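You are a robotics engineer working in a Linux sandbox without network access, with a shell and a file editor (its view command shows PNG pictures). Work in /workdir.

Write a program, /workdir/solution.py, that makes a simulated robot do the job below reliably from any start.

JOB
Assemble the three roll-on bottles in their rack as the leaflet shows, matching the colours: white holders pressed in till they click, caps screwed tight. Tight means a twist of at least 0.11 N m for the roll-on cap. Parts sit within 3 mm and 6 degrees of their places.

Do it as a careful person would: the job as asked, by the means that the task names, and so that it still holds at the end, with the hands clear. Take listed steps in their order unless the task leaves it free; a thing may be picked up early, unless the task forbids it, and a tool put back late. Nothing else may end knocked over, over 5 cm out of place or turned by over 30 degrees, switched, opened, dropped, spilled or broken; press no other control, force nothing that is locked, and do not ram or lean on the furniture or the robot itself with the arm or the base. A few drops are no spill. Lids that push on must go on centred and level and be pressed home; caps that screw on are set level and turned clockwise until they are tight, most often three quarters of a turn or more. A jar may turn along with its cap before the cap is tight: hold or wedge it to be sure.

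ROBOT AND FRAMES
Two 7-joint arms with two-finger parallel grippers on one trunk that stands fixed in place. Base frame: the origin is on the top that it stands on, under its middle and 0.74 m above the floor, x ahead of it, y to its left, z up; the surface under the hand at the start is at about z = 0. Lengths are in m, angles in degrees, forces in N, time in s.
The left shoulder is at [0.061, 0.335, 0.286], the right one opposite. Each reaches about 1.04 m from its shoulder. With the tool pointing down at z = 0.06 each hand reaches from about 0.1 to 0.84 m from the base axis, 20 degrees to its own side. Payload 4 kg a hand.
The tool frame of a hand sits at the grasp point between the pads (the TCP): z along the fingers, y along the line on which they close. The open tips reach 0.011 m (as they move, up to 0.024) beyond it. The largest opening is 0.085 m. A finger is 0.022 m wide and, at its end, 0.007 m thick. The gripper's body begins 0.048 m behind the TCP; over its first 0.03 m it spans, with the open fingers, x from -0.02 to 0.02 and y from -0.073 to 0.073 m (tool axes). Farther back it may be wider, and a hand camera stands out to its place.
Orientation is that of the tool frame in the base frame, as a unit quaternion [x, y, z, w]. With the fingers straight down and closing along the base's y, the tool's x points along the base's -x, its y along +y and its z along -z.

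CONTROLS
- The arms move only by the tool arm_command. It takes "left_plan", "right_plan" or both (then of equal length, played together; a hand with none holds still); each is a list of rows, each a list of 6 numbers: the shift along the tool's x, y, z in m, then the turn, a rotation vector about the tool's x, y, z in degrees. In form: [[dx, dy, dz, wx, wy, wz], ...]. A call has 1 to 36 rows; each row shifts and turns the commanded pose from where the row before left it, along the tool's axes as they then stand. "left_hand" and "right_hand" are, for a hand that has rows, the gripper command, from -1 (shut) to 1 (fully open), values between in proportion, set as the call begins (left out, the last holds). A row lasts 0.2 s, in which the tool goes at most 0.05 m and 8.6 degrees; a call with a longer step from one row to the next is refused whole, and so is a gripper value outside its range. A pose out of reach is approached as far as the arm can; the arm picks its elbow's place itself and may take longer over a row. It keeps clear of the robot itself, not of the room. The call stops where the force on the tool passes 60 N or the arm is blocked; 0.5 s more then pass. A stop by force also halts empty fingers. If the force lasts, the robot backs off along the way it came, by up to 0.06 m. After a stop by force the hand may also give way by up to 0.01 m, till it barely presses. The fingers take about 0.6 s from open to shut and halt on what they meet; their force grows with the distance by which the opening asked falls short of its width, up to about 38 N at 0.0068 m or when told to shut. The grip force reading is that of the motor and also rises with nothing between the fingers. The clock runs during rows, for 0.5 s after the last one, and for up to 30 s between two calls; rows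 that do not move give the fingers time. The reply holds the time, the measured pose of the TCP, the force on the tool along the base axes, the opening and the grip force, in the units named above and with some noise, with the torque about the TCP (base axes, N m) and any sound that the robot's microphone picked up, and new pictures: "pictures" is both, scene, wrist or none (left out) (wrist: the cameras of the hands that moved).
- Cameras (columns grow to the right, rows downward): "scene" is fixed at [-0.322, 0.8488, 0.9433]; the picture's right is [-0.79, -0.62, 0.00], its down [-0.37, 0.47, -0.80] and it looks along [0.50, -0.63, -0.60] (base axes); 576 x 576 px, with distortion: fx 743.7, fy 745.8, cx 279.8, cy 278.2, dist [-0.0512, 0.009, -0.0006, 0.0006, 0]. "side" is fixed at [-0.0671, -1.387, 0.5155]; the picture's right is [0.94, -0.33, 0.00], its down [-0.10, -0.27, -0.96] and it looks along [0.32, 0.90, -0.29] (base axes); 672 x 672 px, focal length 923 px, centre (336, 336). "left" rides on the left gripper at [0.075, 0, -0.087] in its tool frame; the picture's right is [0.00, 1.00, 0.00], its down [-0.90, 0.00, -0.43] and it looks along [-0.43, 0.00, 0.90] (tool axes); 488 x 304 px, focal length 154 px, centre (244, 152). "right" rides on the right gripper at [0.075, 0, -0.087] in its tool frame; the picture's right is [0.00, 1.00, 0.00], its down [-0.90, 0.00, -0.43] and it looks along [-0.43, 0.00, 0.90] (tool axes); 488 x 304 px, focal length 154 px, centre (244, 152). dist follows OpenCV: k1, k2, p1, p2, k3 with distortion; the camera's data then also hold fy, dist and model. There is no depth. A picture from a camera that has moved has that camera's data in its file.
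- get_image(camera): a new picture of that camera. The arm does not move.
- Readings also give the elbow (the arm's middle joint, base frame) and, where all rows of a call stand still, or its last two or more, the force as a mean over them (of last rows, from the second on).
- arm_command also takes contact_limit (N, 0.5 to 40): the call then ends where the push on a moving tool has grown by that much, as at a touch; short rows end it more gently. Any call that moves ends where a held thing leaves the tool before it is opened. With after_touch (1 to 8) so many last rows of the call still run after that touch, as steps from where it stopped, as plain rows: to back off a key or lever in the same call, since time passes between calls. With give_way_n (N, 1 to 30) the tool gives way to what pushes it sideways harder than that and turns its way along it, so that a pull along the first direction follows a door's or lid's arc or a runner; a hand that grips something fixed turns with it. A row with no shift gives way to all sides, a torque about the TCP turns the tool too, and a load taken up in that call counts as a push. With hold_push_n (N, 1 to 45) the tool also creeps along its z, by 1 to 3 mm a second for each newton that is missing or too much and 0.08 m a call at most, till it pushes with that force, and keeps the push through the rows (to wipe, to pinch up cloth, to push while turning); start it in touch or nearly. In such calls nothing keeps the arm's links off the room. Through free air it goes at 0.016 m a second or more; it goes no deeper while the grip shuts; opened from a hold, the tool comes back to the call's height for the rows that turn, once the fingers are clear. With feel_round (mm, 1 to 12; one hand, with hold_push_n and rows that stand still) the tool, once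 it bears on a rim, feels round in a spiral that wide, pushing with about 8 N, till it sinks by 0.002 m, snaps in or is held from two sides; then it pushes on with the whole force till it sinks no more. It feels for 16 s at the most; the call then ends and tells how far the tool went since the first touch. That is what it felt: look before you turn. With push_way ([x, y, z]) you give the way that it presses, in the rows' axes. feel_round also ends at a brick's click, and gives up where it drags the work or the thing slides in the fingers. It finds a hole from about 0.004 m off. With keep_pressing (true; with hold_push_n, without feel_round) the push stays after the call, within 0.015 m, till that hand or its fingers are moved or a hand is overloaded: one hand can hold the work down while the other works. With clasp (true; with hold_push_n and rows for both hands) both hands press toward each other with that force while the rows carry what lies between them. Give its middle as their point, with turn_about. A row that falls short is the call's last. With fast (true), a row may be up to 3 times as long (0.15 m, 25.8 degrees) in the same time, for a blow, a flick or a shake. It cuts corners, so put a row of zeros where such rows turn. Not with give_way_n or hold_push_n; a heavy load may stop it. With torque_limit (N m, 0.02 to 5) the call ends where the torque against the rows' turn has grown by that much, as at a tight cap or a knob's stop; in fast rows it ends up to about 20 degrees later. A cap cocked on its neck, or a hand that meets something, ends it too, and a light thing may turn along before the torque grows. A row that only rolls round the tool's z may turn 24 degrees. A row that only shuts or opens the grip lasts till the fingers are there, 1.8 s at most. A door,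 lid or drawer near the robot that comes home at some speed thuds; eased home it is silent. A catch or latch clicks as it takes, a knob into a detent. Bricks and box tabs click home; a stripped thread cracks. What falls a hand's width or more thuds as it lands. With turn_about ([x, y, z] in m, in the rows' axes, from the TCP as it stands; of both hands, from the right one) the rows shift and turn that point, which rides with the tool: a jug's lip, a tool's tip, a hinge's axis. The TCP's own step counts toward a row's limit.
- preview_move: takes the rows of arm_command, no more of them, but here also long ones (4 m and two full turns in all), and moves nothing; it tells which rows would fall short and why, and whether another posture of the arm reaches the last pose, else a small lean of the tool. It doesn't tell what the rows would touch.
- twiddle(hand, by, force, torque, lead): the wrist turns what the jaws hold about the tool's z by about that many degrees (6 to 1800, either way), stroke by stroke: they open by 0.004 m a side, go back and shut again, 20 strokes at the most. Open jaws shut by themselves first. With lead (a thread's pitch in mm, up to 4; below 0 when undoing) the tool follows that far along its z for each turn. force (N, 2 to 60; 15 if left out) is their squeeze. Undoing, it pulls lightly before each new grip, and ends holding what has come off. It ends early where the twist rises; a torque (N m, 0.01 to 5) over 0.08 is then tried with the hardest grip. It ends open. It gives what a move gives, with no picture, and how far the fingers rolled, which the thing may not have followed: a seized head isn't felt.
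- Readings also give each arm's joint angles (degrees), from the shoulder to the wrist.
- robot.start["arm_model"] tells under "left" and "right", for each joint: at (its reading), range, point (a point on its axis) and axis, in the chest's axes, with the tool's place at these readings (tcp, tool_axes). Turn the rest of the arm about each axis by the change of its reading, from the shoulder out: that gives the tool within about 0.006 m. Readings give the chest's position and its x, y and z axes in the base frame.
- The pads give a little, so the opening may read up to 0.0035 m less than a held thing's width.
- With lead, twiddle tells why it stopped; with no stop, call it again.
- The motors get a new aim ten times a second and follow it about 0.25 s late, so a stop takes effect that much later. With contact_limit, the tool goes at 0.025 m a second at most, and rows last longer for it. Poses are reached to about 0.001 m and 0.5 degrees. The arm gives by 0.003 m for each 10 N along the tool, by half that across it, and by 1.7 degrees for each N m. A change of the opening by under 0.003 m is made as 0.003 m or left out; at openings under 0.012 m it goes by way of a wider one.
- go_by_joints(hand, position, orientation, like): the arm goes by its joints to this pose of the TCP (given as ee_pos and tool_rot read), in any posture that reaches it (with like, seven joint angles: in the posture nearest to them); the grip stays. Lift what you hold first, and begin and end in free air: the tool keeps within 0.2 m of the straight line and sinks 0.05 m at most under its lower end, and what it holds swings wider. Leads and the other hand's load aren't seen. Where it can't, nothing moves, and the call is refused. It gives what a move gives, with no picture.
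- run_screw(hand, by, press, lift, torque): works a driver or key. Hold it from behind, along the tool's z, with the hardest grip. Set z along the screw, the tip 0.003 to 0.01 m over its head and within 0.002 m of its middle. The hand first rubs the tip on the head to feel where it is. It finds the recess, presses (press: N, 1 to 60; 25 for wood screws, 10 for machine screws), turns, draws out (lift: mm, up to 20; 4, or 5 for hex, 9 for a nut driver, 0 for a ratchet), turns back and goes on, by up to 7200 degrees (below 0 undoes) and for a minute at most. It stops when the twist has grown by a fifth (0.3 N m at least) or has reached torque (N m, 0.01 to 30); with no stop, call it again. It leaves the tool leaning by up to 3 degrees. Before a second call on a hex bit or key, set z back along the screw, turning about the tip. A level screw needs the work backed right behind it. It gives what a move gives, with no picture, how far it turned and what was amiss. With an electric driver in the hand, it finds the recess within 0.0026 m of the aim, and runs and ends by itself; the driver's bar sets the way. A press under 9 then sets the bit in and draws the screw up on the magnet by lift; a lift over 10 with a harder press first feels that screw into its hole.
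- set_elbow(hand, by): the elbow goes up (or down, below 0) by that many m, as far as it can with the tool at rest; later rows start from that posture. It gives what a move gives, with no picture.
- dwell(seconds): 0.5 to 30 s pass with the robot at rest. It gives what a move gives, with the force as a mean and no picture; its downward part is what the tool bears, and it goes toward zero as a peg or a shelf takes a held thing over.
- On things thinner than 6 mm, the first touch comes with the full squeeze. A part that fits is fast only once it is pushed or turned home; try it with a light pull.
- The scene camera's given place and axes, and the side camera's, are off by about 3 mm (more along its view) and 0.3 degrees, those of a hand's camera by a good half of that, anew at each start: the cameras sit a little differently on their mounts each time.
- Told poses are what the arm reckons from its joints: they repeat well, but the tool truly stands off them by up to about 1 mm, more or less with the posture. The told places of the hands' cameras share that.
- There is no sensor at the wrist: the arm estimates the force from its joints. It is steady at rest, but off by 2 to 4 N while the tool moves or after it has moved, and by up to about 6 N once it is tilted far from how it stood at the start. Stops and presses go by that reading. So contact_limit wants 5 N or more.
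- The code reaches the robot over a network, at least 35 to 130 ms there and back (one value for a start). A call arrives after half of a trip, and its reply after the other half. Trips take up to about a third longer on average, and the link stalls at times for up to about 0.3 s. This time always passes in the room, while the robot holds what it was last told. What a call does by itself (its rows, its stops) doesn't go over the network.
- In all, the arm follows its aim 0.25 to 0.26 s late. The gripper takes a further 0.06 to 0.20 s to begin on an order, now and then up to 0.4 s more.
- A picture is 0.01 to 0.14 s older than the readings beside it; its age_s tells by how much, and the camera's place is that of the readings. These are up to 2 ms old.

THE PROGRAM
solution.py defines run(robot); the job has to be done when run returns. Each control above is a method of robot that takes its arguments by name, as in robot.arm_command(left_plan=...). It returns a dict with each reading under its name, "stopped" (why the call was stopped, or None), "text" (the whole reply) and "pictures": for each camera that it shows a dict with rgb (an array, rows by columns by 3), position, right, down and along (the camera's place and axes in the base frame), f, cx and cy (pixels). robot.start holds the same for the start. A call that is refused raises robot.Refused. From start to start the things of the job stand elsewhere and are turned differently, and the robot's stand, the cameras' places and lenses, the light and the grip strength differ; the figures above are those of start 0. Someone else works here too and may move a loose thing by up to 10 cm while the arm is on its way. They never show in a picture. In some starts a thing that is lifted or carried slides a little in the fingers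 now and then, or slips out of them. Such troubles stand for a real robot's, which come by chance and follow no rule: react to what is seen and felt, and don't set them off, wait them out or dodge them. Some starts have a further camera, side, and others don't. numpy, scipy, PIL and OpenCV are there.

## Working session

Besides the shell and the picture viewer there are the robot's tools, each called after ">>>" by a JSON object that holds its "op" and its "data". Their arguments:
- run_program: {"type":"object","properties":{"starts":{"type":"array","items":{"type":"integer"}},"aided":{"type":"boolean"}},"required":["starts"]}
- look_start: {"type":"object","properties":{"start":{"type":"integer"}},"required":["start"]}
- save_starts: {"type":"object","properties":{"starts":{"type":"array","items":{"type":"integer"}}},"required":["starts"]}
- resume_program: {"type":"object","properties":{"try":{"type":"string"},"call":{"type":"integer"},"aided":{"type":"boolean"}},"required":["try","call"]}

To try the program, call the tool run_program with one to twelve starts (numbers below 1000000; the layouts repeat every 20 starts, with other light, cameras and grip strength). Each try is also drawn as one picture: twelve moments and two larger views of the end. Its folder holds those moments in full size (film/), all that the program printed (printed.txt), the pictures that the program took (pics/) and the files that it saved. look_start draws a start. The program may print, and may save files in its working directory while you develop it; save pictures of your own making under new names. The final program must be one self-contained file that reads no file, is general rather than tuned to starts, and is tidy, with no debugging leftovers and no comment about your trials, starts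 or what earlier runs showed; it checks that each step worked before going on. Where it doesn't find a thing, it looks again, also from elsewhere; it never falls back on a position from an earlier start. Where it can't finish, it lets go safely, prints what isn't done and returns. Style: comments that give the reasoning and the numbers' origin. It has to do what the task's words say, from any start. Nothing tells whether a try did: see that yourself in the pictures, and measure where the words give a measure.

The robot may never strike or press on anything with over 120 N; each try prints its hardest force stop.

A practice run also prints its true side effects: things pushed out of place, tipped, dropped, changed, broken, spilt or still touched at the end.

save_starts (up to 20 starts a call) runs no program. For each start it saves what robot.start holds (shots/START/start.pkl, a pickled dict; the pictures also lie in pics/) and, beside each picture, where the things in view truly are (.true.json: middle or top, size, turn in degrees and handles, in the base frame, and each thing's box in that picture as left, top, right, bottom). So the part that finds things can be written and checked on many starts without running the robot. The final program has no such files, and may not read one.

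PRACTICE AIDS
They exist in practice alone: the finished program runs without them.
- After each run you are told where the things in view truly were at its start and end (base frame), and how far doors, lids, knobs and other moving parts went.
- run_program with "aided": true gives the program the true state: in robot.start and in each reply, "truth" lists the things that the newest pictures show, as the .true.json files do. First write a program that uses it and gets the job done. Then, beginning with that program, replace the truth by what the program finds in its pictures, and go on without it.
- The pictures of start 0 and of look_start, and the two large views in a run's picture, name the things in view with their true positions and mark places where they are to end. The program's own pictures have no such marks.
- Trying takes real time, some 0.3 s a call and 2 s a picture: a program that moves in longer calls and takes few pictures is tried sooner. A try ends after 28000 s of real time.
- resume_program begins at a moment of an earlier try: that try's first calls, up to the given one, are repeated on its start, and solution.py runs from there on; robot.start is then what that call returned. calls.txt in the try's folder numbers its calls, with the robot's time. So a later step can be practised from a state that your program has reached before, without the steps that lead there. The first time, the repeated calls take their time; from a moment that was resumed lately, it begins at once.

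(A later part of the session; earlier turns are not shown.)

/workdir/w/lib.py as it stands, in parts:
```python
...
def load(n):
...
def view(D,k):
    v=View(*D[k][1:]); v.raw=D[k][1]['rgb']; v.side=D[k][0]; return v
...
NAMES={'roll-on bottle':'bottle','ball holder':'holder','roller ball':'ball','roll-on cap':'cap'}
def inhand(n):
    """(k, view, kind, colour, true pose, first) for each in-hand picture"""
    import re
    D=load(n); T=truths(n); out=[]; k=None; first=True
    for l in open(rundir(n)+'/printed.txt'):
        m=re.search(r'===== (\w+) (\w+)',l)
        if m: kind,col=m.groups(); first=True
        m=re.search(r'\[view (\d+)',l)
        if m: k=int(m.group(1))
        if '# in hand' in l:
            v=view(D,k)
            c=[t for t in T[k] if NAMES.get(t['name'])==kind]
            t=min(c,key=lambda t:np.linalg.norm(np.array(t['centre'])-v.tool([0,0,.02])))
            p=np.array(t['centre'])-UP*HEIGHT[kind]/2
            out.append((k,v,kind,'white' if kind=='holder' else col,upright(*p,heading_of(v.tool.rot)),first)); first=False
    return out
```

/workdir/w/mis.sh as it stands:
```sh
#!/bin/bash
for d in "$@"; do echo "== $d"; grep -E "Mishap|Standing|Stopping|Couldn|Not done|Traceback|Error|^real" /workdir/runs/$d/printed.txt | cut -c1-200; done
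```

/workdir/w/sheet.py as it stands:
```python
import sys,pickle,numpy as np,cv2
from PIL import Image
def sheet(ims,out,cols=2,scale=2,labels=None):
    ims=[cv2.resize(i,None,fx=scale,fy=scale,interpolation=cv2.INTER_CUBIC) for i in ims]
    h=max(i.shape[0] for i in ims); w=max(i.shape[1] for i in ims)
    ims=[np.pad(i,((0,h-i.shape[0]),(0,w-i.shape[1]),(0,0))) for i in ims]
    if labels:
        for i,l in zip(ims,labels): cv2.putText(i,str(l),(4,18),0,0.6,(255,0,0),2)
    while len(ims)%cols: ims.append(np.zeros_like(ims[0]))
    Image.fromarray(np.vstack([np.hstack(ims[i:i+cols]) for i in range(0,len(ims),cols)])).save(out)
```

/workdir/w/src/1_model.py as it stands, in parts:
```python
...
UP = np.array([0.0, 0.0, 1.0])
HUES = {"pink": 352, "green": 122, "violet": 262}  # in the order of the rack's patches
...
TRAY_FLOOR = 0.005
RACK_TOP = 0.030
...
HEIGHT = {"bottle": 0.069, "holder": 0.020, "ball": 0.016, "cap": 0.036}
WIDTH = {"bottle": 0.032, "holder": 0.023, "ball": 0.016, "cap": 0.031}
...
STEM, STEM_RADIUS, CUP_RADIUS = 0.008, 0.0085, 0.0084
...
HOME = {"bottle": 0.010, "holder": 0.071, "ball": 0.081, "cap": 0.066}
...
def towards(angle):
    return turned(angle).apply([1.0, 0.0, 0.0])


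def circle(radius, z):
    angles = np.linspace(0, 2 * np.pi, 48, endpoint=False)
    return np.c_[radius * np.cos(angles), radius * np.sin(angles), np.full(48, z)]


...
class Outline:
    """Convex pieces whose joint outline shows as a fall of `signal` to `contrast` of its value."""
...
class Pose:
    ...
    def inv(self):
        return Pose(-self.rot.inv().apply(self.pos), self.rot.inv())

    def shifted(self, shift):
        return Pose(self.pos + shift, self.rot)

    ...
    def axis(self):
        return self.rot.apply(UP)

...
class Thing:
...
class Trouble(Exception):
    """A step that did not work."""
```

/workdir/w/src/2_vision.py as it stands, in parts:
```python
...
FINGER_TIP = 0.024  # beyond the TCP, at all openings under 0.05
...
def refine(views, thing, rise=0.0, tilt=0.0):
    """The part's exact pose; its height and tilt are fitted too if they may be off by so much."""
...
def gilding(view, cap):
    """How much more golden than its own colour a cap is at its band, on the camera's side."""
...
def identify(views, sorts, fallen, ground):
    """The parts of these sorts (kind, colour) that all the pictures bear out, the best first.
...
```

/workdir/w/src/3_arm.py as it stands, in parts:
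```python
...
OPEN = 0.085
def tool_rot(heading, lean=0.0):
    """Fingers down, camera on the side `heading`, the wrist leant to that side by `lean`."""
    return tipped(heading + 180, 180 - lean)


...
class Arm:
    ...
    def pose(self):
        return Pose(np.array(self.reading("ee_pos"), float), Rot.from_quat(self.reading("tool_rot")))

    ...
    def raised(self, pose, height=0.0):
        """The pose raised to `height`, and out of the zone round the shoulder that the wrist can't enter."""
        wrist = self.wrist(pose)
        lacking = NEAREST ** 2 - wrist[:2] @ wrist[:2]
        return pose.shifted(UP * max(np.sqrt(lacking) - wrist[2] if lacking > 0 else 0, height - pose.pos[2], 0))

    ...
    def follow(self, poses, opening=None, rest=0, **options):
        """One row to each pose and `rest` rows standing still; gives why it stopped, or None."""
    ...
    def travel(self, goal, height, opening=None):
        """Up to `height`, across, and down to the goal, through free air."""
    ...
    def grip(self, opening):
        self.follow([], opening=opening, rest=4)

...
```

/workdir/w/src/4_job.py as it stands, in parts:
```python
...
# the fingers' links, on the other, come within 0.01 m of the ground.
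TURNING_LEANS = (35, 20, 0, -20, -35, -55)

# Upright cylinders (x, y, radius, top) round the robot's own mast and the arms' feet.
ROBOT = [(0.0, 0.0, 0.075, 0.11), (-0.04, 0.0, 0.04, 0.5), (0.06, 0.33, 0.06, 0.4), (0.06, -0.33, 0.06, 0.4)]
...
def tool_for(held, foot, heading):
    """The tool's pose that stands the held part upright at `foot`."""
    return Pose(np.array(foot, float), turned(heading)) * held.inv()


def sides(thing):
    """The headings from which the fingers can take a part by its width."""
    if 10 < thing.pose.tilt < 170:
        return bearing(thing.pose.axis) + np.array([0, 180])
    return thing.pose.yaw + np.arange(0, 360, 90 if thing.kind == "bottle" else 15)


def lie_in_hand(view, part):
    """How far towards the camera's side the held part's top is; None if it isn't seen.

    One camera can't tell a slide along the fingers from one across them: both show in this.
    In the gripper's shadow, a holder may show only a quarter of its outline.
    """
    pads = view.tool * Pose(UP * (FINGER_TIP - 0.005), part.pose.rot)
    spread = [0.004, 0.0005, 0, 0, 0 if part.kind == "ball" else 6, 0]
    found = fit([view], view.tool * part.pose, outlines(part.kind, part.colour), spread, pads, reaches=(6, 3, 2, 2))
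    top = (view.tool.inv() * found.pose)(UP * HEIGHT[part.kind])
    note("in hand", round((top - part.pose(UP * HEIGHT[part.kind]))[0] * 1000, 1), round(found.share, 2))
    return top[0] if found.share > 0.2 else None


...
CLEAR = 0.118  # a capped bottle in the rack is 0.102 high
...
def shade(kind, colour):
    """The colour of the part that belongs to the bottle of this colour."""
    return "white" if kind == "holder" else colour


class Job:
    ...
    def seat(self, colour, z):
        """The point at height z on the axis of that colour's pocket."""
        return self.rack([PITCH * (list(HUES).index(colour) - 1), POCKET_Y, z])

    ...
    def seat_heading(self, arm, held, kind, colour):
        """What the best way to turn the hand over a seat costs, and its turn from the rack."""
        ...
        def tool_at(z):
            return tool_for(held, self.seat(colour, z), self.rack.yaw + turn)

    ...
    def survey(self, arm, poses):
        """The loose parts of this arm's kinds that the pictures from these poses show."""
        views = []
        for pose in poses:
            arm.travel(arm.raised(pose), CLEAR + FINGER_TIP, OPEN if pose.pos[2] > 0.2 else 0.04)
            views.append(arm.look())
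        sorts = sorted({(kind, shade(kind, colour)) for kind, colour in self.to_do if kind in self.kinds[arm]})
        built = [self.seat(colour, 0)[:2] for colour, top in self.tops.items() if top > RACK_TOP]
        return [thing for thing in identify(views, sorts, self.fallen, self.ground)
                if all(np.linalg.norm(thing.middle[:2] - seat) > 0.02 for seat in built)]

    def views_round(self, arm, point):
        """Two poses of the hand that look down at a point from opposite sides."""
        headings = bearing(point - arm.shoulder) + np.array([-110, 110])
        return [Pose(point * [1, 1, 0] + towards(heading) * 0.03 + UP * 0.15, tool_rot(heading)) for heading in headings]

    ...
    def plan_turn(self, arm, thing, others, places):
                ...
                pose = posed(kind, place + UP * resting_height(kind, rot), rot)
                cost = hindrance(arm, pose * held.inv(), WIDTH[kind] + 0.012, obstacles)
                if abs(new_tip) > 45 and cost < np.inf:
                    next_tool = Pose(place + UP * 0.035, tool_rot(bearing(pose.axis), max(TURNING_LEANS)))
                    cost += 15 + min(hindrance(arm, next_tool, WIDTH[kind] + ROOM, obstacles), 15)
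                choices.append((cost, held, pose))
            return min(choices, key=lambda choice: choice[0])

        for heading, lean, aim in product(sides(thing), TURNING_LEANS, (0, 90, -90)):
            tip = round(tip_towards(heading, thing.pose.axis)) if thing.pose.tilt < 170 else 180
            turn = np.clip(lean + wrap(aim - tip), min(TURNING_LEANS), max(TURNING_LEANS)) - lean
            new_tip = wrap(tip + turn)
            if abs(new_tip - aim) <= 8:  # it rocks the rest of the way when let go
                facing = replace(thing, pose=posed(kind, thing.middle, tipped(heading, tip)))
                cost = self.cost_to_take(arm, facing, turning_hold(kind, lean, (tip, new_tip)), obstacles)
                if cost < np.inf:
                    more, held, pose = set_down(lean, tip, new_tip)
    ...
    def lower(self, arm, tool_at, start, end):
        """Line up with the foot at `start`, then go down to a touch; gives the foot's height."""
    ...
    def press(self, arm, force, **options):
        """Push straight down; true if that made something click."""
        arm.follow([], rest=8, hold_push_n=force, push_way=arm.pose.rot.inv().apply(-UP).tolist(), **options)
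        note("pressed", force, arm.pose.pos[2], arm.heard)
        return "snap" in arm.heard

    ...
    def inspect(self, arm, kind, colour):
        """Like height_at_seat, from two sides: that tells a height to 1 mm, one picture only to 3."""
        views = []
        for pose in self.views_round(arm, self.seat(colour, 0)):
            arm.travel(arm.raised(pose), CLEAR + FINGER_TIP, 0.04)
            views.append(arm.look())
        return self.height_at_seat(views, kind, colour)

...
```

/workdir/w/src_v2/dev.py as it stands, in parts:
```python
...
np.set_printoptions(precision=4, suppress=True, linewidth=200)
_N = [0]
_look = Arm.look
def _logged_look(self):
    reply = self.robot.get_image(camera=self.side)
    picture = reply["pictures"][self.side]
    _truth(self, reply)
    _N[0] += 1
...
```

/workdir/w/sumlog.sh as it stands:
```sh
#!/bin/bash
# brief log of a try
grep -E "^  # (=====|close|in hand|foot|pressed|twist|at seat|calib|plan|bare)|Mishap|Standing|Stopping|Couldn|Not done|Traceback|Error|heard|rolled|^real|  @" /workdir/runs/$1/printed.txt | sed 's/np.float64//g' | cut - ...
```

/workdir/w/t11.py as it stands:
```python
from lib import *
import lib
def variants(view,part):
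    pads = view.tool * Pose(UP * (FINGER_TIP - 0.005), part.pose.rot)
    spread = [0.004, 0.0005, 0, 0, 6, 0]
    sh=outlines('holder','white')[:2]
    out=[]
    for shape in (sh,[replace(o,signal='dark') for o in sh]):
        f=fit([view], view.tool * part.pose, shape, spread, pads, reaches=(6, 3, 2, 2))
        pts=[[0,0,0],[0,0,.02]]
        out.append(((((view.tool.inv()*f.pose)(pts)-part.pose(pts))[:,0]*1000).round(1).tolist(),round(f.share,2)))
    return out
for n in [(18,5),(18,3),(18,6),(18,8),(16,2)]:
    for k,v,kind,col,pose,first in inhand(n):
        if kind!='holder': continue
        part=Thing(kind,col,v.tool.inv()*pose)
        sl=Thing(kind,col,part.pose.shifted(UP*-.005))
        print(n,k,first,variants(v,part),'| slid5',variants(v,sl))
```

```bash
cd /workdir/w; grep -E "=====|# foot|first touch|@ roll-on bottle|@ ball hol|heard" /workdir/runs/019_start8/printed.txt | sed 's/q\[.*\] the right tool//' | cut -c1-200
```

```text
  # ===== 1.5 0 [ 0.2308 -0.1082  0.    ] -1.2420721458526025
  # foot 0.091
      459.6 r [ 166.5 -100.7  108.7] h-16.6 l0.7 w30.4 g37.7 F[-1.1, -0.4, -1.5] T0.0  went since the first touch: [0.0003, -0.0022, -0.0202] | stopped in row 3 (right hand): it sank and bears again, 
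  # foot 0.07070000000000001
  @ ball holder [0.165, -0.099, 0.129] tool [-0.2  0.4 26.5] tilt 2 yaw -166.0
  # ===== 1.5 180 [ 0.2305 -0.1078  0.    ] -1.1820269173914801
  # foot 0.0895
      471.7 r [164.9 -98.4 107.9] h-16.6 l0.6 w30.4 g38.1 F[0.7, 1.5, -0.4] T0.0  went since the first touch: [0.0018, -0.0002, -0.0194] | stopped in row 3 (right hand): it sank and bears again, or is
  # foot 0.06989999999999999
  @ ball holder [0.164, -0.099, 0.129] tool [ 0.2  0.5 26.6] tilt 2 yaw -166.0
  # ===== 2.5 90 [ 0.2304 -0.1081  0.    ] -1.1667994273835434
  # foot 0.09
      483.5 r [165.8 -98.  108.3] h-16.6 l0.9 w30.4 g37.6 F[0.3, -0.4, -1.4] T0.08  went since the first touch: [0.0013, -0.0019, -0.0197] | stopped in row 3 (right hand): it sank and bears again, or 
  # foot 0.0703
  @ ball holder [0.165, -0.099, 0.13] tool [ 0.4  0.5 26.2] tilt 2 yaw -166.0
  # ===== 2.5 270 [ 0.2304 -0.1081  0.    ] -1.1990179038528659
  # foot 0.0703
  # foot 0.0703
  @ ball holder [0.165, -0.099, 0.129] tool [-0.1 -0.1 26.5] tilt 1 yaw -166.0
  # ===== 3.5 45 [ 0.2305 -0.1082  0.    ] -1.1901333370567084
  # foot 0.09009999999999999
      502.7 r [166.9 -98.5 108.4] h-16.4 l1.4 w30.4 g37.6 F[-0.7, 1.5, -1.8] T-0.06  went since the first touch: [0.0, -0.0026, -0.0195] | stopped in row 3 (right hand): it sank and bears again, or is
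  # foot 0.07039999999999999
  @ ball holder [0.165, -0.099, 0.129] tool [ 0.3 -0.1 26.8] tilt 1 yaw -166.0
  # ===== 3.5 225 [ 0.2304 -0.1082  0.    ] -1.2007017986501887
  # foot 0.08959999999999999
      514.6 r [164.7 -99.8 108. ] h-16.5 l0.9 w30.4 g38.0 F[-2.1, 0.8, 0.9] T0.06  went since the first touch: [0.0023, 0.0011, -0.0194] | stopped in row 3 (right hand): it sank and bears again, or is
  # foot 0.07
  @ ball holder [0.165, -0.099, 0.129] tool [ 0.2 -0.1 27. ] tilt 2 yaw -166.0
  # ===== 2 135 [ 0.2304 -0.1079  0.    ] -1.1712125317345263
  # foot 0.09
      526.3 r [164.  -98.1 107.8] h-17.1 l1.2 w30.4 g37.9 F[0.1, -0.9, -1.4] T0.19  went since the first touch: [0.0005, -0.0014, -0.0199] | stopped in row 3 (right hand): it sank and bears again, or 
  # foot 0.0698
  @ ball holder [0.164, -0.099, 0.13] tool [ 0.2  0.8 26.5] tilt 1 yaw -165.0
  # ===== 2 315 [ 0.2305 -0.1079  0.    ] -1.2313587025863932
  # foot 0.07020000000000001
  # foot 0.07020000000000001
```

```bash
cd /workdir/w; cat > sub.py <<'E'
def sub(p,a,b):
    p={'J':'src/4_job.py','V':'src/2_vision.py','M':'src/1_model.py','A':'src/3_arm.py'}.get(p,p)
    s=open(p).read(); assert s.count(a)==1,(s.count(a),a); open(p,'w').write(s.replace(a,b))
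E
python3 - <<'E'
from sub import sub
sub('J','''        self.lower(arm, tool_at, 0.096, HOME["cap"] - 0.002)
        on_thread = tool_at(HOME["cap"] + 0.009).pos[2]
        for reach in (3, 4):
            if arm.pose.pos[2] > on_thread:
                arm.follow([], rest=3, hold_push_n=6, feel_round=reach)
        if arm.pose.pos[2] > on_thread:
            raise Trouble("the cap caught on the holder")
''','''        self.lower(arm, tool_at, 0.096, HOME["cap"] - 0.002)
        self.feel_way_in(arm, tool_at(HOME["cap"] + 0.009))
''')
sub('J','''        foot = self.lower(arm, tool_at, RACK_TOP + 0.004, HOME["bottle"] - 0.004)
        if foot > HOME["bottle"] + 0.008:
            raise Trouble("the bottle caught on the pocket's rim")
''','''        self.lower(arm, tool_at, RACK_TOP + 0.004, HOME["bottle"] - 0.004)
        self.feel_way_in(arm, tool_at(HOME["bottle"] + 0.008))
''')
sub('J','''    def put_bottle(self''','''    def feel_way_in(self, arm, inside):
        """If the load has caught on a rim, feel round until the tool is lower than that pose."""
        for reach in (3, 4):
            if arm.pose.pos[2] > inside.pos[2]:
                self.press(arm, 6, feel_round=reach)
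        if arm.pose.pos[2] > inside.pos[2]:
            raise Trouble(f"the {self.load.part} caught on a rim")

    def put_bottle(self''')
sub('J','''then go down to a touch; gives the foot's height."""''','''then go down to a touch."""''')
sub('J','''            raise Trouble(f"the {self.load.part} slipped out of the fingers")
        return arm.pose.pos[2] - tool_at(0).pos[2]
''','''            raise Trouble(f"the {self.load.part} slipped out of the fingers")
''')
sub('M','''                Outline("dark", 0.8, [circle(CUP_RADIUS, top)], hollow=True)]''','''                Outline("white", 0.8, [circle(radius - 0.0004, top)], hollow=True),
                Outline("dark", 0.8, [circle(CUP_RADIUS, top)], hollow=True)]''')
E
cat > t9.py <<'E'
from lib import *
import re,time,lib
def groups(r):
    out=[]
    for l in open(f'/workdir/runs/{r}/printed.txt'):
        if '# closeups' in l: out.append([eval(l.split('closeups')[1])])
        m=re.search(r'\[view (\d+)',l)
        if m and out and len(out[-1])<4: out[-1].append(int(m.group(1)))
    return out
ALL=[]
def nt(tag,L): ALL[:]=L
lib.note=nt
def test(D,ks,kind,c,tilt):
    sorts={(kind,shade(kind,c)) for c in HUES}
    identify([view(D,k) for k in ks],sorts,True,lambda p:(TRAY_FLOOR,0.))
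    print(kind,c,tilt,[(a[2],float(a[4])) for a in sorted(ALL,key=lambda a:-a[4]) if np.linalg.norm(np.array(a[1])/1000-c)<.02][:4], 'others',sorted([float(a[4]) for a in ALL if np.linalg.norm(np.array(a[1])/1000-c)>.02])[::-1][:6])
if __name__=='__main__':
  for n in ((17,3),(17,4)):
    D=load(n)
    for g in groups('%03d_start%d'%n):
        t=g[0]; kind=NAMES[t['name']]
        if kind in sys.argv[1:]: test(D,(g[1],g[3]),kind,t['centre'],t['tilt'])
  D=load((18,5))
  for ks in ((65,66),(67,68),(100,101),(102,103)): test(D,ks,'holder',[.392,.238,.01],0)
E
python3 t9.py holder; python3 t11.py | cut -c1-60 | head -3
```

```text
holder [0.278, 0.377, 0.015] 0 [(8, 0.85), (90, 0.69), (30, 0.69), (177, 0.61)] others [0.93, 0.92, 0.85, 0.73, 0.72, 0.71]
holder [0.295, 0.307, 0.015] 0 [(7, 0.84), (88, 0.6), (178, 0.59), (81, 0.59)] others [0.92, 0.9, 0.88, 0.72, 0.64, 0.64]
holder [0.321, 0.236, 0.015] 0 [(7, 0.81), (32, 0.74), (89, 0.67), (179, 0.57)] others [0.87, 0.81, 0.77, 0.75, 0.62, 0.61]
holder [0.295, 0.419, 0.015] 0 [(3, 0.88), (179, 0.61), (88, 0.54), (82, 0.53)] others [0.97, 0.74, 0.71, 0.66, 0.58, 0.57]
holder [0.322, 0.348, 0.015] 0 [(3, 0.89), (87, 0.71), (179, 0.67), (90, 0.66)] others [0.98, 0.87, 0.84, 0.7, 0.58, 0.55]
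holder [0.32, 0.254, 0.016] 69 [(65, 0.9), (167, 0.79), (76, 0.63), (70, 0.6)] others [0.97, 0.85, 0.77, 0.71, 0.7, 0.7]
holder [0.392, 0.238, 0.01] 0 [(8, 0.84), (175, 0.77), (72, 0.7), (81, 0.67)] others [0.67, 0.66, 0.55, 0.54, 0.53, 0.52]
holder [0.392, 0.238, 0.01] 0 [(3, 0.79), (83, 0.72), (178, 0.72), (71, 0.63)] others []
holder [0.392, 0.238, 0.01] 0 [(11, 0.81), (73, 0.68), (52, 0.67), (77, 0.66)] others [0.57, 0.54, 0.53, 0.53, 0.53, 0.51]
holder [0.392, 0.238, 0.01] 0 [(8, 0.79), (176, 0.72), (86, 0.57)] others []
(18, 5) 34 True [([-1.7, -0.4], 0.7), ([3.8, 0.4], 0.35)] | 
(18, 5) 35 False [([-5.4, -1.2], 0.3), ([3.3, -0.7], 0.26)] 
(18, 5) 40 True [([-1.2, 0.2], 0.76), ([5.7, 0.1], 0.36)] | 
```

```bash
cd /workdir/w; python3 - <<'E'
from sub import sub
sub('V','''    yaw = 10 if thing.kind == "bottle" or abs(thing.pose.tilt - 90) < 45 else 0
    tilt = 0 if thing.kind == "ball" else tilt
''','''    lying = abs(thing.pose.tilt - 90) < 45
    yaw = 10 if thing.kind == "bottle" or lying else 0
    tilt *= lying
''')
sub('V','''"""The part's exact pose; its height and tilt are fitted too if they may be off by so much."""''','''"""The part's exact pose; its height, and its tilt if it lies, may be off by so much."""''')
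sub('V','''    if thing.kind == "cap":
        # Its outline is alike both ways round.  The band reads 25 and more, but not from above
        # on an upright cap, so that wins a draw.
        score += 0.2 * np.clip(np.mean([gilding(view, thing) for view in views]) / 25, 0, 1)
        score += 0.05 * thing.pose.axis[2]
''','''    score -= 0.05 * (1 - thing.pose.axis[2])  # a part seldom lands upside down
    if thing.kind == "cap":  # its outline is alike both ways round; the band reads 25 and more
        score += 0.2 * np.clip(np.mean([gilding(view, thing) for view in views]) / 25, 0, 1)
''')
sub('V','refine(views, thing, rise=0.008, tilt=8 * fallen)','refine(views, thing, rise=0.008, tilt=8)')
E
python3 t9.py holder cap bottle; cat > t11.py <<'E'
from lib import *
import lib
lib.note=lambda *a: OUT.append(a[1:])
for n in [(18,5),(18,3),(18,6),(18,8),(16,2)]:
    OUT=[]
    for k,v,kind,col,pose,first in inhand(n):
        if kind!='holder': continue
        part=Thing(kind,col,v.tool.inv()*pose)
        lie_in_hand(v,part); lie_in_hand(v,Thing(kind,col,part.pose.shifted(UP*-.005)))
    print(n,[(float(a),b) for a,b in OUT[::2]],'\n    ',[(float(a),b) for a,b in OUT[1::2]])
E
python3 t11.py
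```

```text
holder [0.278, 0.377, 0.015] 0 [(0, 0.84), (30, 0.69), (90, 0.64), (48, 0.55)] others [0.93, 0.7, 0.69, 0.66, 0.63, 0.6]
holder [0.295, 0.307, 0.015] 0 [(0, 0.85), (88, 0.55), (81, 0.54), (79, 0.51)] others [0.91, 0.88, 0.68, 0.6, 0.6, 0.6]
holder [0.321, 0.236, 0.015] 0 [(0, 0.82), (32, 0.74), (89, 0.62)] others [0.86, 0.81, 0.61, 0.58, 0.51, 0.51]
bottle [0.47, 0.327, 0.022] 87 [(87, 0.93), (94, 0.55)] others [0.83, 0.81, 0.53]
bottle [0.444, 0.194, 0.021] 106 [(105, 0.76)] others [0.85, 0.5]
bottle [0.391, 0.417, 0.022] 87 [(90, 0.83), (87, 0.54)] others [0.92, 0.52, 0.51]
cap [0.418, -0.316, 0.023] 0 [(0, 0.92), (180, 0.73), (89, 0.55)] others [1.0, 0.89, 0.81, 0.77, 0.51]
cap [0.388, -0.329, 0.02] 90 [(97, 1.01), (89, 0.92)] others [1.0, 0.92, 0.89, 0.7, 0.55, 0.55]
cap [0.371, -0.426, 0.023] 0 [(0, 1.0), (180, 0.89), (88, 0.61), (86, 0.59)] others [1.05, 0.95, 0.71, 0.64, 0.63, 0.61]
holder [0.295, 0.419, 0.015] 0 [(0, 0.89), (180, 0.5)] others [0.97, 0.62, 0.6, 0.57, 0.54, 0.54]
holder [0.322, 0.348, 0.015] 0 [(0, 0.92), (87, 0.66), (90, 0.61), (89, 0.6)] others [0.97, 0.83, 0.66, 0.55, 0.53, 0.51]
holder [0.32, 0.254, 0.016] 69 [(65, 0.87), (76, 0.59), (70, 0.57)] others [0.95, 0.83, 0.67, 0.67, 0.65, 0.61]
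bottle [0.424, 0.404, 0.04] 0 [(0, 0.9), (180, 0.53)] others [0.98, 0.74]
bottle [0.498, 0.329, 0.022] 88 [(87, 0.84)] others [0.95]
bottle [0.405, 0.472, 0.04] 0 [(0, 0.93)] others [0.94, 0.75, 0.57]
cap [0.423, -0.245, 0.02] 90 [(86, 0.91), (75, 0.76), (105, 0.72), (73, 0.65)] others [0.99, 0.87, 0.84, 0.74, 0.61, 0.61]
cap [0.405, -0.291, 0.02] 89 [(93, 0.9), (85, 0.74), (0, 0.58), (108, 0.51)] others [0.96, 0.88, 0.79, 0.76, 0.57, 0.55]
cap [0.42, -0.396, 0.02] 89 [(90, 0.93), (92, 0.71), (0, 0.51)] others [0.96, 0.89, 0.81, 0.8, 0.65, 0.64]
holder [0.392, 0.238, 0.01] 0 [(0, 0.84), (72, 0.66), (180, 0.62), (81, 0.62)] others [0.63, 0.54]
holder [0.392, 0.238, 0.01] 0 [(0, 0.79), (83, 0.67), (180, 0.61), (71, 0.59)] others []
holder [0.392, 0.238, 0.01] 0 [(0, 0.78), (73, 0.65), (52, 0.65), (77, 0.62)] others [0.52, 0.5]
holder [0.392, 0.238, 0.01] 0 [(0, 0.79), (180, 0.61), (86, 0.53)] others []
(18, 5) [(-0.3, 0.65), (0.1, 0.4), (0.2, 0.72), (-0.1, 0.29), (0.1, 0.59), (-0.9, 0.42), (-0.3, 0.75), (-0.6, 0.24), (0.2, 0.87), (-0.9, 0.31)] 
     [(3.5, 0.64), (2.9, 0.34), (3.6, 0.72), (3.0, 0.32), (4.0, 0.62), (2.7, 0.37), (3.2, 0.75), (2.4, 0.24), (3.6, 0.75), (2.6, 0.26)]
(18, 3) [(-0.4, 0.76), (-0.0, 0.46), (0.2, 0.91), (-0.6, 0.41), (-0.3, 0.75), (0.8, 0.36), (0.7, 0.71), (-0.9, 0.37)] 
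     [(3.5, 0.67), (3.9, 0.48), (3.7, 0.8), (2.9, 0.43), (3.7, 0.64), (4.9, 0.36), (4.7, 0.6), (3.3, 0.39)]
(18, 6) [(1.2, 0.75), (0.3, 0.75), (0.1, 0.74), (1.1, 0.53), (0.3, 0.85), (1.6, 0.51)] 
     [(5.5, 0.66), (4.6, 0.74), (4.0, 0.69), (4.9, 0.52), (4.6, 0.75), (5.8, 0.46)]
(18, 8) [(0.9, 0.88), (0.5, 0.5), (0.8, 0.84), (0.5, 0.5), (1.4, 0.77), (0.1, 0.5)] 
     [(4.3, 0.78), (4.1, 0.44), (4.2, 0.75), (4.0, 0.45), (4.8, 0.69), (3.6, 0.44)]
(16, 2) [(0.9, 0.79), (0.8, 0.43), (0.8, 0.84), (0.5, 0.55), (0.6, 0.78), (0.1, 0.5)] 
     [(4.3, 0.69), (4.1, 0.37), (4.0, 0.69), (3.4, 0.48), (4.1, 0.67), (2.9, 0.36)]
```

```bash
cd /workdir/w; python3 - <<'E'
from sub import sub
sub('J','found.share > 0.2 else None','found.share > 0.15 else None')
sub('J','''        return [Pose(point * [1, 1, 0] + towards(heading) * 0.03 + UP * 0.15, tool_rot(heading)) for heading in headings]''','''        return [Pose(point * [1, 1, 0] + towards(heading) * 0.045 + UP * 0.15, tool_rot(heading)) for heading in headings]''')
sub('J','''arm.travel(arm.raised(pose), CLEAR + FINGER_TIP, OPEN if pose.pos[2] > 0.2 else 0.04)''','''arm.travel(arm.raised(pose), CLEAR + FINGER_TIP, OPEN)''')
sub('J','''            arm.travel(arm.raised(pose), CLEAR + FINGER_TIP, 0.04)
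''','''            arm.travel(arm.raised(pose), CLEAR + FINGER_TIP, OPEN)
''')
sub('J','''product(sides(thing), TURNING_LEANS, (0, 90, -90)):''','''product(sides(thing), TURNING_LEANS, AIMS):''')
sub('J','''TURNING_LEANS = (35, 20, 0, -20, -35, -55)
''','''TURNING_LEANS = (35, 20, 0, -20, -35, -55)
AIMS = (0, 90, -90)  # the tips that a fallen part is set down with
''')
s=open('src/dev.py').read()
s=s.replace("_N = [0]\n",'''_N = [0]
import builtins
def print(*a):
    with open("log.txt", "a") as f: builtins.print(*a, file=f)
    if not str(a[0]).startswith(" "): builtins.print(*a)
''')
open('src/dev.py','w').write(s)
E
sed -i 's#/printed.txt#/log.txt#' sumlog.sh mis.sh
sed -i "s#open(rundir(n)+'/printed.txt')#open(sorted(glob.glob(rundir(n)+'/[lp][or]*.txt'))[0])#" lib.py
cat > src/chaos.py <<'E'
# ---- chaos: parts are let go during the carry, or aimed aside
_pick, _hover = Job.pick, Job.hover
_state = {}
def _chaos(J):
    if not _state:
        rng = np.random.default_rng(int(J.robot.start["left_ee_pos"][0] * 1e4) + SEED)
        _state["rng"] = rng
        _state["drop"] = {(k, list(HUES)[rng.integers(3)]) for k in HEIGHT}
        _state["aside"] = {(k, list(HUES)[rng.integers(3)]) for k in HEIGHT if k != "ball"}
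    return _state
def _chaos_pick(self, arm, kind, colour):
    _pick(self, arm, kind, colour)
    S = _chaos(self)
    if (kind, colour) in S["drop"]:
        S["drop"].remove((kind, colour))
        share = min(1, max(0, S["rng"].uniform(-0.1, 1.1)))
        held = self.load.part.pose
        end = tool_for(held, self.seat(colour, CLEAR), self.rack.yaw + self.seat_heading(arm, held, kind, colour)[1])
        start = arm.aim
        turn = (start.rot.inv() * end.rot).as_rotvec()
        pos = start.pos + (end.pos - start.pos) * share; pos[2] = end.pos[2]
        try: arm.travel(arm.raised(Pose(pos, start.rot * Rot.from_rotvec(turn * share))), pos[2])
        except Trouble: pass
        print("DROP", kind, colour, round(share, 2), arm.pose.pos)
        v = S["rng"].normal(0, 1, 3) * [0.01, 0.01, 0]
        arm.follow([arm.aim.shifted(v * k) for k in (1, 2, 3)], opening=arm.opening + 0.01)
        arm.grip(WIDTH[kind] - 0.008)
        raise Trouble("dropped")
def _chaos_hover(self, arm, held, kind, colour):
    view, tool_at = _hover(self, arm, held, kind, colour)
    S = _chaos(self)
    if self.load and (kind, colour) in S["aside"]:
        S["aside"].remove((kind, colour))
        off = towards(S["rng"].uniform(0, 360)) * S["rng"].uniform(0.0015, 0.0035)
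        print("ASIDE", kind, colour, off * 1000)
        return view, lambda z: tool_at(z).shifted(off)
    return view, tool_at
Job.pick, Job.hover = _chaos_pick, _chaos_hover
SEED = 0
E
sed -i 's/Mishap|Standing/DROP|ASIDE|Mishap|Standing/' sumlog.sh mis.sh
./build.sh dev chaos
```

```text
(no output)
```

>>> {"op": "run_program", "data": {"starts": [9,10,11,12,13,14], "aided": true}}

```text
start 9: the program ran to its end; ended at 2061 s after 830 calls; force stops 0; side effects: none; picture: runs/020_start9/film.png
truly, at the start (base frame, m): capping rack middle [0.211, 0.034, 0.015], turned -55.0 degrees; roll-on bottle middle [0.372, 0.418, 0.04], turned -91.0 degrees; roller ball middle [0.244, -0.345, 0.013], turned -86.0 degrees; roll-on bottle middle [0.371, 0.346, 0.04], turned -91.0 degrees; roller ball middle [0.235, -0.201, 0.013], turned -86.0 degrees; roll-on bottle middle [0.373, 0.49, 0.04], turned -91.0 degrees; roller ball middle [0.24, -0.273, 0.013], turned -86.0 degrees; ball holder middle [0.253, 0.492, 0.015], turned -91.0 degrees; roll-on cap middle [0.355, -0.194, 0.023], turned -86.0 degrees; ball holder middle [0.252, 0.42, 0.015], turned -91.0 degrees; roll-on cap middle [0.36, -0.266, 0.023], turned -86.0 degrees; ball holder middle [0.251, 0.348, 0.015], turned -91.0 degrees; roll-on cap middle [0.364, -0.337, 0.023], turned -86.0 degrees; roll-on leaflet middle [0.566, -0.314, 0.133], turned -92.0 degrees; first roll-on tray middle [0.312, 0.419, 0.006], turned -91.0 degrees; second roll-on tray middle [0.3, -0.269, 0.006], turned -86.0 degrees
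truly, at the end (base frame, m): capping rack middle [0.211, 0.035, 0.015], turned -57.0 degrees; roll-on bottle middle [0.181, 0.094, 0.045], turned 33.0 degrees; roller ball middle [-0.014, 0.101, 0.008], turned -57.0 degrees; roll-on bottle middle [0.218, 0.038, 0.045], turned -146.0 degrees; roller ball middle [0.235, -0.201, 0.013], turned -86.0 degrees; roll-on bottle middle [0.254, -0.016, 0.045], turned -149.0 degrees; roller ball middle [0.254, -0.016, 0.089], turned 77.0 degrees; ball holder middle [0.4, -0.06, 0.01], turned 142.0 degrees; roll-on cap middle [0.355, -0.194, 0.023], turned -86.0 degrees; ball holder middle [0.254, -0.016, 0.081], turned 95.0 degrees; roll-on cap middle [0.36, -0.266, 0.023], turned -86.0 degrees; ball holder middle [0.181, 0.094, 0.082], turned 138.0 degrees; roll-on cap middle [0.254, -0.016, 0.084], turned -81.0 degrees; first roll-on tray middle [0.312, 0.419, 0.006], turned -91.0 degrees; second roll-on tray middle [0.3, -0.269, 0.006], turned -86.0 degrees; roll-on leaflet middle [0.598, -0.28, 0.133], turned -108.0 degrees
ASIDE bottle pink [ 1.6403 -0.6292  0.    ]
DROP bottle green 0.73 [0.26   0.1216 0.1773]
Mishap: dropped.
Standing up the fallen green bottle.
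ASIDE holder pink [-1.9969 -0.1713  0.    ]
Mishap: the white holder is not where it was.
DROP holder green 0.51 [0.2347 0.2626 0.1529]
Mishap: dropped.
Mishap: it found no way there; nothing moved.
Mishap: it found no way there; nothing moved.
Mishap: it found no way there; nothing moved.
Mishap: it found no way there; nothing moved.
Mishap: it found no way there; nothing moved.
Standing up the fallen white holder.
DROP ball pink 0.96 [0.1866 0.0737 0.148 ]
Mishap: dropped.
Mishap: no pink ball is to be seen.
Mishap: no pink ball is to be seen.
Mishap: no pink ball is to be seen.
Mishap: no pink ball is to be seen.
Mishap: no pink ball is to be seen.
Mishap: no pink ball is to be seen.
Not done: the holder for the green pocket.
Not done: the ball for the pink pocket.
Not done: the ball for the green pocket.
Not done: the cap for the pink pocket.
Not done: the cap for the green pocket.
real 3508 cpu 277

start 10: the program ran to its end; ended at 1353 s after 613 calls; force stops 0; side effects: none; picture: runs/020_start10/film.png
truly, at the start (base frame, m): capping rack middle [0.218, 0.139, 0.015], turned -95.0 degrees; roll-on bottle middle [0.462, 0.543, 0.04], turned -90.0 degrees; roller ball middle [0.235, -0.252, 0.013], turned -92.0 degrees; roll-on bottle middle [0.462, 0.471, 0.04], turned -90.0 degrees; roller ball middle [0.241, -0.108, 0.013], turned -92.0 degrees; roll-on bottle middle [0.461, 0.615, 0.04], turned -90.0 degrees; roller ball middle [0.238, -0.18, 0.013], turned -92.0 degrees; ball holder middle [0.341, 0.615, 0.015], turned -90.0 degrees; roll-on cap middle [0.361, -0.114, 0.023], turned -92.0 degrees; ball holder middle [0.342, 0.543, 0.015], turned -90.0 degrees; roll-on cap middle [0.358, -0.185, 0.023], turned -92.0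 degrees; ball holder middle [0.342, 0.471, 0.015], turned -90.0 degrees; roll-on cap middle [0.355, -0.257, 0.023], turned -92.0 degrees; first roll-on tray middle [0.402, 0.543, 0.006], turned -90.0 degrees; second roll-on tray middle [0.298, -0.183, 0.006], turned -92.0 degrees; roll-on leaflet middle [0.566, -0.261, 0.133], turned -91.0 degrees
truly, at the end (base frame, m): capping rack middle [0.218, 0.139, 0.015], turned -96.0 degrees; roll-on bottle middle [0.232, 0.204, 0.045], turned 172.0 degrees; roller ball middle [0.232, 0.204, 0.089], turned 37.0 degrees; roll-on bottle middle [0.226, 0.138, 0.045], turned 172.0 degrees; roller ball middle [0.226, 0.138, 0.089], turned -5.0 degrees; roll-on bottle middle [0.22, 0.073, 0.045], turned 82.0 degrees; roller ball middle [0.219, 0.073, 0.089], turned -22.0 degrees; ball holder middle [0.22, 0.073, 0.081], turned 82.0 degrees; roll-on cap middle [0.232, 0.204, 0.084], turned -160.0 degrees; ball holder middle [0.226, 0.138, 0.081], turned 112.0 degrees; roll-on cap middle [0.226, 0.138, 0.084], turned 45.0 degrees; ball holder middle [0.232, 0.204, 0.081], turned -171.0 degrees; roll-on cap middle [0.22, 0.073, 0.084], turned -160.0 degrees; first roll-on tray middle [0.402, 0.543, 0.006], turned -90.0 degrees; roll-on leaflet middle [0.566, -0.261, 0.133], turned -91.0 degrees; yellow t-shirt middle [0.06, -0.536, 0.035], its own corners (two of the hem, then the upper outer ends) [[0.055, -0.617, 0.002], [0.037, -0.541, 0.001], [0.158, -0.52, 0.001], [-0.013, -0.597, 0.003]], the middle of its top edge [0.112, -0.444, 0.002], 17% lying open
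ASIDE bottle pink [0.9986 1.2962 0.    ]
DROP bottle violet 0.74 [0.2825 0.2132 0.1765]
Mishap: dropped.
Standing up the fallen violet bottle.
DROP holder pink 0 [0.3439 0.4722 0.1531]
Mishap: dropped.
ASIDE holder green [-1.2411  1.2575  0.    ]
DROP ball green 0 [ 0.2415 -0.108   0.1475]
Mishap: dropped.
DROP cap green 0.32 [ 0.3163 -0.0829  0.1566]
Mishap: dropped.
Standing up the fallen green cap.
Standing up the fallen green cap.
ASIDE cap violet [-2.0862 -0.172   0.    ]
real 2876 cpu 110

start 11: the program ran to its end; ended at 1449 s after 612 calls; force stops 0; side effects: none; picture: runs/020_start11/film.png
truly, at the start (base frame, m): capping rack middle [0.222, 0.103, 0.015], turned 88.0 degrees; roll-on bottle middle [0.414, 0.397, 0.04], turned -73.0 degrees; roller ball middle [0.25, -0.357, 0.013], turned -90.0 degrees; roll-on bottle middle [0.436, 0.329, 0.04], turned -73.0 degrees; roller ball middle [0.25, -0.213, 0.013], turned -90.0 degrees; roll-on bottle middle [0.393, 0.466, 0.04], turned -73.0 degrees; roller ball middle [0.25, -0.285, 0.013], turned -90.0 degrees; ball holder middle [0.278, 0.43, 0.015], turned -73.0 degrees; roll-on cap middle [0.37, -0.213, 0.023], turned -90.0 degrees; ball holder middle [0.3, 0.362, 0.015], turned -73.0 degrees; roll-on cap middle [0.37, -0.285, 0.023], turned -90.0 degrees; ball holder middle [0.321, 0.293, 0.015], turned -73.0 degrees; roll-on cap middle [0.37, -0.357, 0.023], turned -90.0 degrees; roll-on leaflet middle [0.568, -0.308, 0.133], turned -91.0 degrees; first roll-on tray middle [0.357, 0.379, 0.006], turned -73.0 degrees; second roll-on tray middle [0.31, -0.285, 0.006], turned -90.0 degrees
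truly, at the end (base frame, m): capping rack middle [0.222, 0.103, 0.015], turned 88.0 degrees; roll-on bottle middle [0.211, 0.038, 0.045], turned 86.0 degrees; roller ball middle [0.212, 0.037, 0.089], turned -165.0 degrees; roll-on bottle middle [0.214, 0.104, 0.045], turned 176.0 degrees; roller ball middle [0.213, 0.104, 0.09], turned -102.0 degrees; roll-on bottle middle [0.216, 0.17, 0.045], turned 176.0 degrees; roller ball middle [0.216, 0.17, 0.089], turned -64.0 degrees; ball holder middle [0.211, 0.038, 0.081], turned -124.0 degrees; roll-on cap middle [0.211, 0.038, 0.084], turned 71.0 degrees; ball holder middle [0.216, 0.17, 0.081], turned 97.0 degrees; roll-on cap middle [0.214, 0.104, 0.084], turned 76.0 degrees; ball holder middle [0.214, 0.104, 0.082], turned -79.0 degrees; roll-on cap middle [0.216, 0.17, 0.084], turned 143.0 degrees; first roll-on tray middle [0.357, 0.38, 0.006], turned -73.0 degrees; second roll-on tray middle [0.31, -0.285, 0.006], turned -90.0 degrees; roll-on leaflet middle [0.568, -0.308, 0.133], turned -91.0 degrees
DROP bottle pink 0 [0.4148 0.3968 0.1776]
Mishap: dropped.
Standing up the fallen pink bottle.
Standing up the fallen pink bottle.
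ASIDE bottle green [-0.9257 -1.2517  0.    ]
ASIDE holder green [ 0.5013 -3.0875  0.    ]
DROP holder violet 0.11 [0.2925 0.3407 0.1531]
Mishap: dropped.
DROP ball pink 0.66 [ 0.2202 -0.0973  0.1481]
Mishap: dropped.
ASIDE cap pink [-0.3677  1.6222  0.    ]
DROP cap green 0.53 [ 0.287  -0.0785  0.1553]
Mishap: dropped.
real 2950 cpu 188

start 12: the program ran to its end; ended at 1892 s after 806 calls; force stops 0; side effects: none; picture: runs/020_start12/film.png
truly, at the start (base frame, m): capping rack middle [0.207, 0.084, 0.015], turned 112.0 degrees; roll-on bottle middle [0.393, 0.368, 0.04], turned -90.0 degrees; roller ball middle [0.231, -0.387, 0.013], turned -93.0 degrees; roll-on bottle middle [0.393, 0.296, 0.04], turned -90.0 degrees; roller ball middle [0.24, -0.243, 0.013], turned -93.0 degrees; roll-on bottle middle [0.392, 0.44, 0.04], turned -90.0 degrees; roller ball middle [0.235, -0.315, 0.013], turned -93.0 degrees; ball holder middle [0.272, 0.439, 0.015], turned -90.0 degrees; roll-on cap middle [0.36, -0.251, 0.023], turned -93.0 degrees; ball holder middle [0.273, 0.367, 0.015], turned -90.0 degrees; roll-on cap middle [0.355, -0.322, 0.023], turned -93.0 degrees; ball holder middle [0.273, 0.295, 0.015], turned -90.0 degrees; roll-on cap middle [0.351, -0.394, 0.023], turned -93.0 degrees; roll-on leaflet middle [0.56, -0.33, 0.133], turned -90.0 degrees; second roll-on tray middle [0.295, -0.319, 0.006], turned -93.0 degrees; first roll-on tray middle [0.333, 0.368, 0.006], turned -90.0 degrees
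truly, at the end (base frame, m): capping rack middle [0.206, 0.084, 0.015], turned 112.0 degrees; roll-on bottle middle [0.224, 0.02, 0.045], turned -160.0 degrees; roller ball middle [0.224, 0.019, 0.089], turned -86.0 degrees; roll-on bottle middle [0.199, 0.081, 0.045], turned -160.0 degrees; roller ball middle [0.199, 0.081, 0.089], turned -86.0 degrees; roll-on bottle middle [0.175, 0.142, 0.045], turned -158.0 degrees; roller ball middle [0.235, -0.315, 0.013], turned -93.0 degrees; ball holder middle [0.199, 0.081, 0.081], turned -114.0 degrees; roll-on cap middle [0.224, 0.02, 0.084], turned 75.0 degrees; ball holder middle [0.224, 0.02, 0.081], turned -101.0 degrees; roll-on cap middle [0.199, 0.081, 0.084], turned -74.0 degrees; ball holder middle [0.382, -0.121, 0.01], turned -179.0 degrees; roll-on cap middle [0.351, -0.394, 0.023], turned -93.0 degrees; first roll-on tray middle [0.333, 0.368, 0.006], turned -90.0 degrees; second roll-on tray middle [0.295, -0.319, 0.006], turned -93.0 degrees; roll-on leaflet middle [0.562, -0.329, 0.133], turned -91.0 degrees
DROP bottle green 0.98 [0.2021 0.0859 0.1773]
Mishap: dropped.
ASIDE bottle green [-2.0773 -0.6009  0.    ]
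Mishap: the white holder is not where it was.
Standing up the fallen white holder.
Mishap: the white holder is not where it was.
DROP holder pink 0 [0.3626 0.3175 0.1533]
Mishap: dropped.
Standing up the fallen white holder.
ASIDE holder green [-0.2391  1.7204  0.    ]
Mishap: no white holder is to be seen.
Mishap: no white holder is to be seen.
Mishap: no white holder is to be seen.
Mishap: no white holder is to be seen.
Mishap: it found no way there; nothing moved.
Mishap: it found no way there; nothing moved.
Mishap: no white holder is to be seen.
DROP cap green 1 [0.1982 0.0806 0.157 ]
Mishap: dropped.
Standing up the fallen green cap.
Standing up the fallen green cap.
Not done: the holder for the violet pocket.
Not done: the ball for the violet pocket.
Not done: the cap for the violet pocket.
real 3433 cpu 249

start 13: the program ran to its end; ended at 2847 s after 1111 calls; force stops 0; side effects: none; picture: runs/020_start13/film.png
truly, at the start (base frame, m): capping rack middle [0.208, 0.01, 0.015], turned 142.0 degrees; roll-on bottle middle [0.459, 0.439, 0.04], turned -95.0 degrees; roller ball middle [0.3, -0.307, 0.013], turned -90.0 degrees; roll-on bottle middle [0.453, 0.367, 0.04], turned -95.0 degrees; roller ball middle [0.3, -0.163, 0.013], turned -90.0 degrees; roll-on bottle middle [0.465, 0.51, 0.04], turned -95.0 degrees; roller ball middle [0.3, -0.235, 0.013], turned -90.0 degrees; ball holder middle [0.346, 0.521, 0.015], turned -95.0 degrees; roll-on cap middle [0.42, -0.163, 0.023], turned -90.0 degrees; ball holder middle [0.34, 0.449, 0.015], turned -95.0 degrees; roll-on cap middle [0.42, -0.235, 0.023], turned -90.0 degrees; ball holder middle [0.333, 0.377, 0.015], turned -95.0 degrees; roll-on cap middle [0.42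, -0.307, 0.023], turned -90.0 degrees; first roll-on tray middle [0.399, 0.444, 0.006], turned -95.0 degrees; second roll-on tray middle [0.36, -0.235, 0.006], turned -90.0 degrees; roll-on leaflet middle [0.615, -0.256, 0.133], turned -89.0 degrees
truly, at the end (base frame, m): capping rack middle [0.208, 0.01, 0.015], turned 142.0 degrees; roll-on bottle middle [0.255, -0.038, 0.045], turned 142.0 degrees; roller ball middle [0.255, -0.038, 0.089], turned 89.0 degrees; roll-on bottle middle [0.203, 0.003, 0.045], turned -128.0 degrees; roller ball middle [0.203, 0.004, 0.089], turned -110.0 degrees; roll-on bottle middle [0.304, 0.373, 0.021], turned -148.0 degrees; roller ball middle [0.3, -0.235, 0.013], turned -90.0 degrees; ball holder middle [0.255, -0.038, 0.081], turned -117.0 degrees; roll-on cap middle [0.385, -0.183, 0.023], turned 72.0 degrees; ball holder middle [0.203, 0.003, 0.081], turned -98.0 degrees; roll-on cap middle [0.42, -0.235, 0.023], turned -90.0 degrees; ball holder middle [0.334, 0.377, 0.015], turned -92.0 degrees; roll-on cap middle [0.42, -0.307, 0.023], turned -90.0 degrees; first roll-on tray middle [0.399, 0.444, 0.006], turned -95.0 degrees; yellow t-shirt middle [0.11, -0.586, 0.035], its own corners (two of the hem, then the upper outer ends) [[0.105, -0.667, 0.002], [0.087, -0.591, 0.001], [0.208, -0.57, 0.001], [0.037, -0.647, 0.003]], the middle of its top edge [0.162, -0.494, 0.002], 17% lying open; second roll-on tray middle [0.36, -0.235, 0.006], turned -90.0 degrees
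ASIDE bottle pink [ 1.5459 -2.1718  0.    ]
DROP bottle violet 0.49 [0.3117 0.2826 0.1772]
Mishap: dropped.
Standing up the fallen violet bottle.
Mishap: the fingers met something on the way to the violet bottle.
Standing up the fallen violet bottle.
Mishap: the fingers met something on the way to the violet bottle.
Standing up the fallen violet bottle.
Mishap: the fingers met something on the way to the violet bottle.
Standing up the fallen violet bottle.
Mishap: the fingers met something on the way to the violet bottle.
Standing up the fallen violet bottle.
Mishap: the fingers met something on the way to the violet bottle.
Standing up the fallen violet bottle.
Mishap: the fingers met something on the way to the violet bottle.
ASIDE holder pink [0.1834 2.7234 0.    ]
Mishap: the white holder is not where it was.
DROP ball green 1 [0.2045 0.0036 0.1472]
Mishap: dropped.
Mishap: no green ball is to be seen.
Mishap: no green ball is to be seen.
Mishap: no green ball is to be seen.
Mishap: no green ball is to be seen.
Mishap: no green ball is to be seen.
Mishap: no green ball is to be seen.
DROP cap pink 0.2 [ 0.3869 -0.1377  0.1556]
Mishap: dropped.
Mishap: the pink cap caught on a rim.
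Mishap: the pink cap caught on a rim.
Mishap: the pink cap caught on a rim.
Mishap: the pink cap caught on a rim.
Mishap: the pink cap caught on a rim.
Mishap: the pink cap caught on a rim.
Not done: the bottle for the violet pocket.
Not done: the holder for the violet pocket.
Not done: the ball for the green pocket.
Not done: the ball for the violet pocket.
Not done: the cap for the pink pocket.
Not done: the cap for the green pocket.
Not done: the cap for the violet pocket.
real 4800 cpu 258

start 14: the program ran to its end; ended at 1084 s after 502 calls; force stops 0; side effects: none; picture: runs/020_start14/film.png
truly, at the start (base frame, m): capping rack middle [0.212, -0.08, 0.015], turned 20.0 degrees; roll-on bottle middle [0.401, 0.259, 0.04], turned -115.0 degrees; roller ball middle [0.24, -0.447, 0.013], turned -92.0 degrees; roll-on bottle middle [0.37, 0.194, 0.04], turned -115.0 degrees; roller ball middle [0.245, -0.303, 0.013], turned -92.0 degrees; roll-on bottle middle [0.431, 0.324, 0.04], turned -115.0 degrees; roller ball middle [0.242, -0.375, 0.013], turned -92.0 degrees; ball holder middle [0.323, 0.376, 0.015], turned -115.0 degrees; roll-on cap middle [0.365, -0.307, 0.023], turned -92.0 degrees; ball holder middle [0.292, 0.31, 0.015], turned -115.0 degrees; roll-on cap middle [0.362, -0.379, 0.023], turned -92.0 degrees; ball holder middle [0.261, 0.245, 0.015], turned -115.0 degrees; roll-on cap middle [0.36, -0.451, 0.023], turned -92.0 degrees; second roll-on tray middle [0.302, -0.377, 0.006], turned -92.0 degrees; roll-on leaflet middle [0.56, -0.43, 0.133], turned -90.0 degrees; first roll-on tray middle [0.346, 0.285, 0.006], turned -115.0 degrees
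truly, at the end (base frame, m): capping rack middle [0.212, -0.08, 0.015], turned 20.0 degrees; roll-on bottle middle [0.147, -0.095, 0.045], turned 108.0 degrees; roller ball middle [0.147, -0.095, 0.089], turned -34.0 degrees; roll-on bottle middle [0.209, -0.073, 0.045], turned -72.0 degrees; roller ball middle [0.209, -0.073, 0.089], turned -119.0 degrees; roll-on bottle middle [0.272, -0.051, 0.045], turned 20.0 degrees; roller ball middle [0.242, -0.375, 0.013], turned -92.0 degrees; ball holder middle [0.147, -0.095, 0.081], turned 138.0 degrees; roll-on cap middle [0.147, -0.095, 0.084], turned 31.0 degrees; ball holder middle [0.122, -0.02, 0.011], turned 108.0 degrees; roll-on cap middle [0.209, -0.073, 0.084], turned -15.0 degrees; ball holder middle [0.209, -0.073, 0.081], turned -157.0 degrees; roll-on cap middle [0.36, -0.451, 0.023], turned -92.0 degrees; second roll-on tray middle [0.302, -0.377, 0.006], turned -92.0 degrees; roll-on leaflet middle [0.56, -0.43, 0.133], turned -90.0 degrees; first roll-on tray middle [0.346, 0.285, 0.006], turned -115.0 degrees
DROP bottle violet 0.29 [0.3842 0.2149 0.1772]
Mishap: dropped.
Standing up the fallen violet bottle.
ASIDE bottle violet [ 2.2324 -0.8367  0.    ]
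DROP holder pink 0.75 [0.1837 0.0035 0.153 ]
Mishap: dropped.
Mishap: it found no way there; nothing moved.
Mishap: it found no way there; nothing moved.
Mishap: it found no way there; nothing moved.
Mishap: it found no way there; nothing moved.
Mishap: it found no way there; nothing moved.
Mishap: it found no way there; nothing moved.
Mishap: it found no way there; nothing moved.
DROP cap green 0.77 [ 0.2431 -0.1437  0.1559]
Mishap: dropped.
Not done: the holder for the violet pocket.
Not done: the ball for the violet pocket.
Not done: the cap for the violet pocket.
real 2499 cpu 145
```

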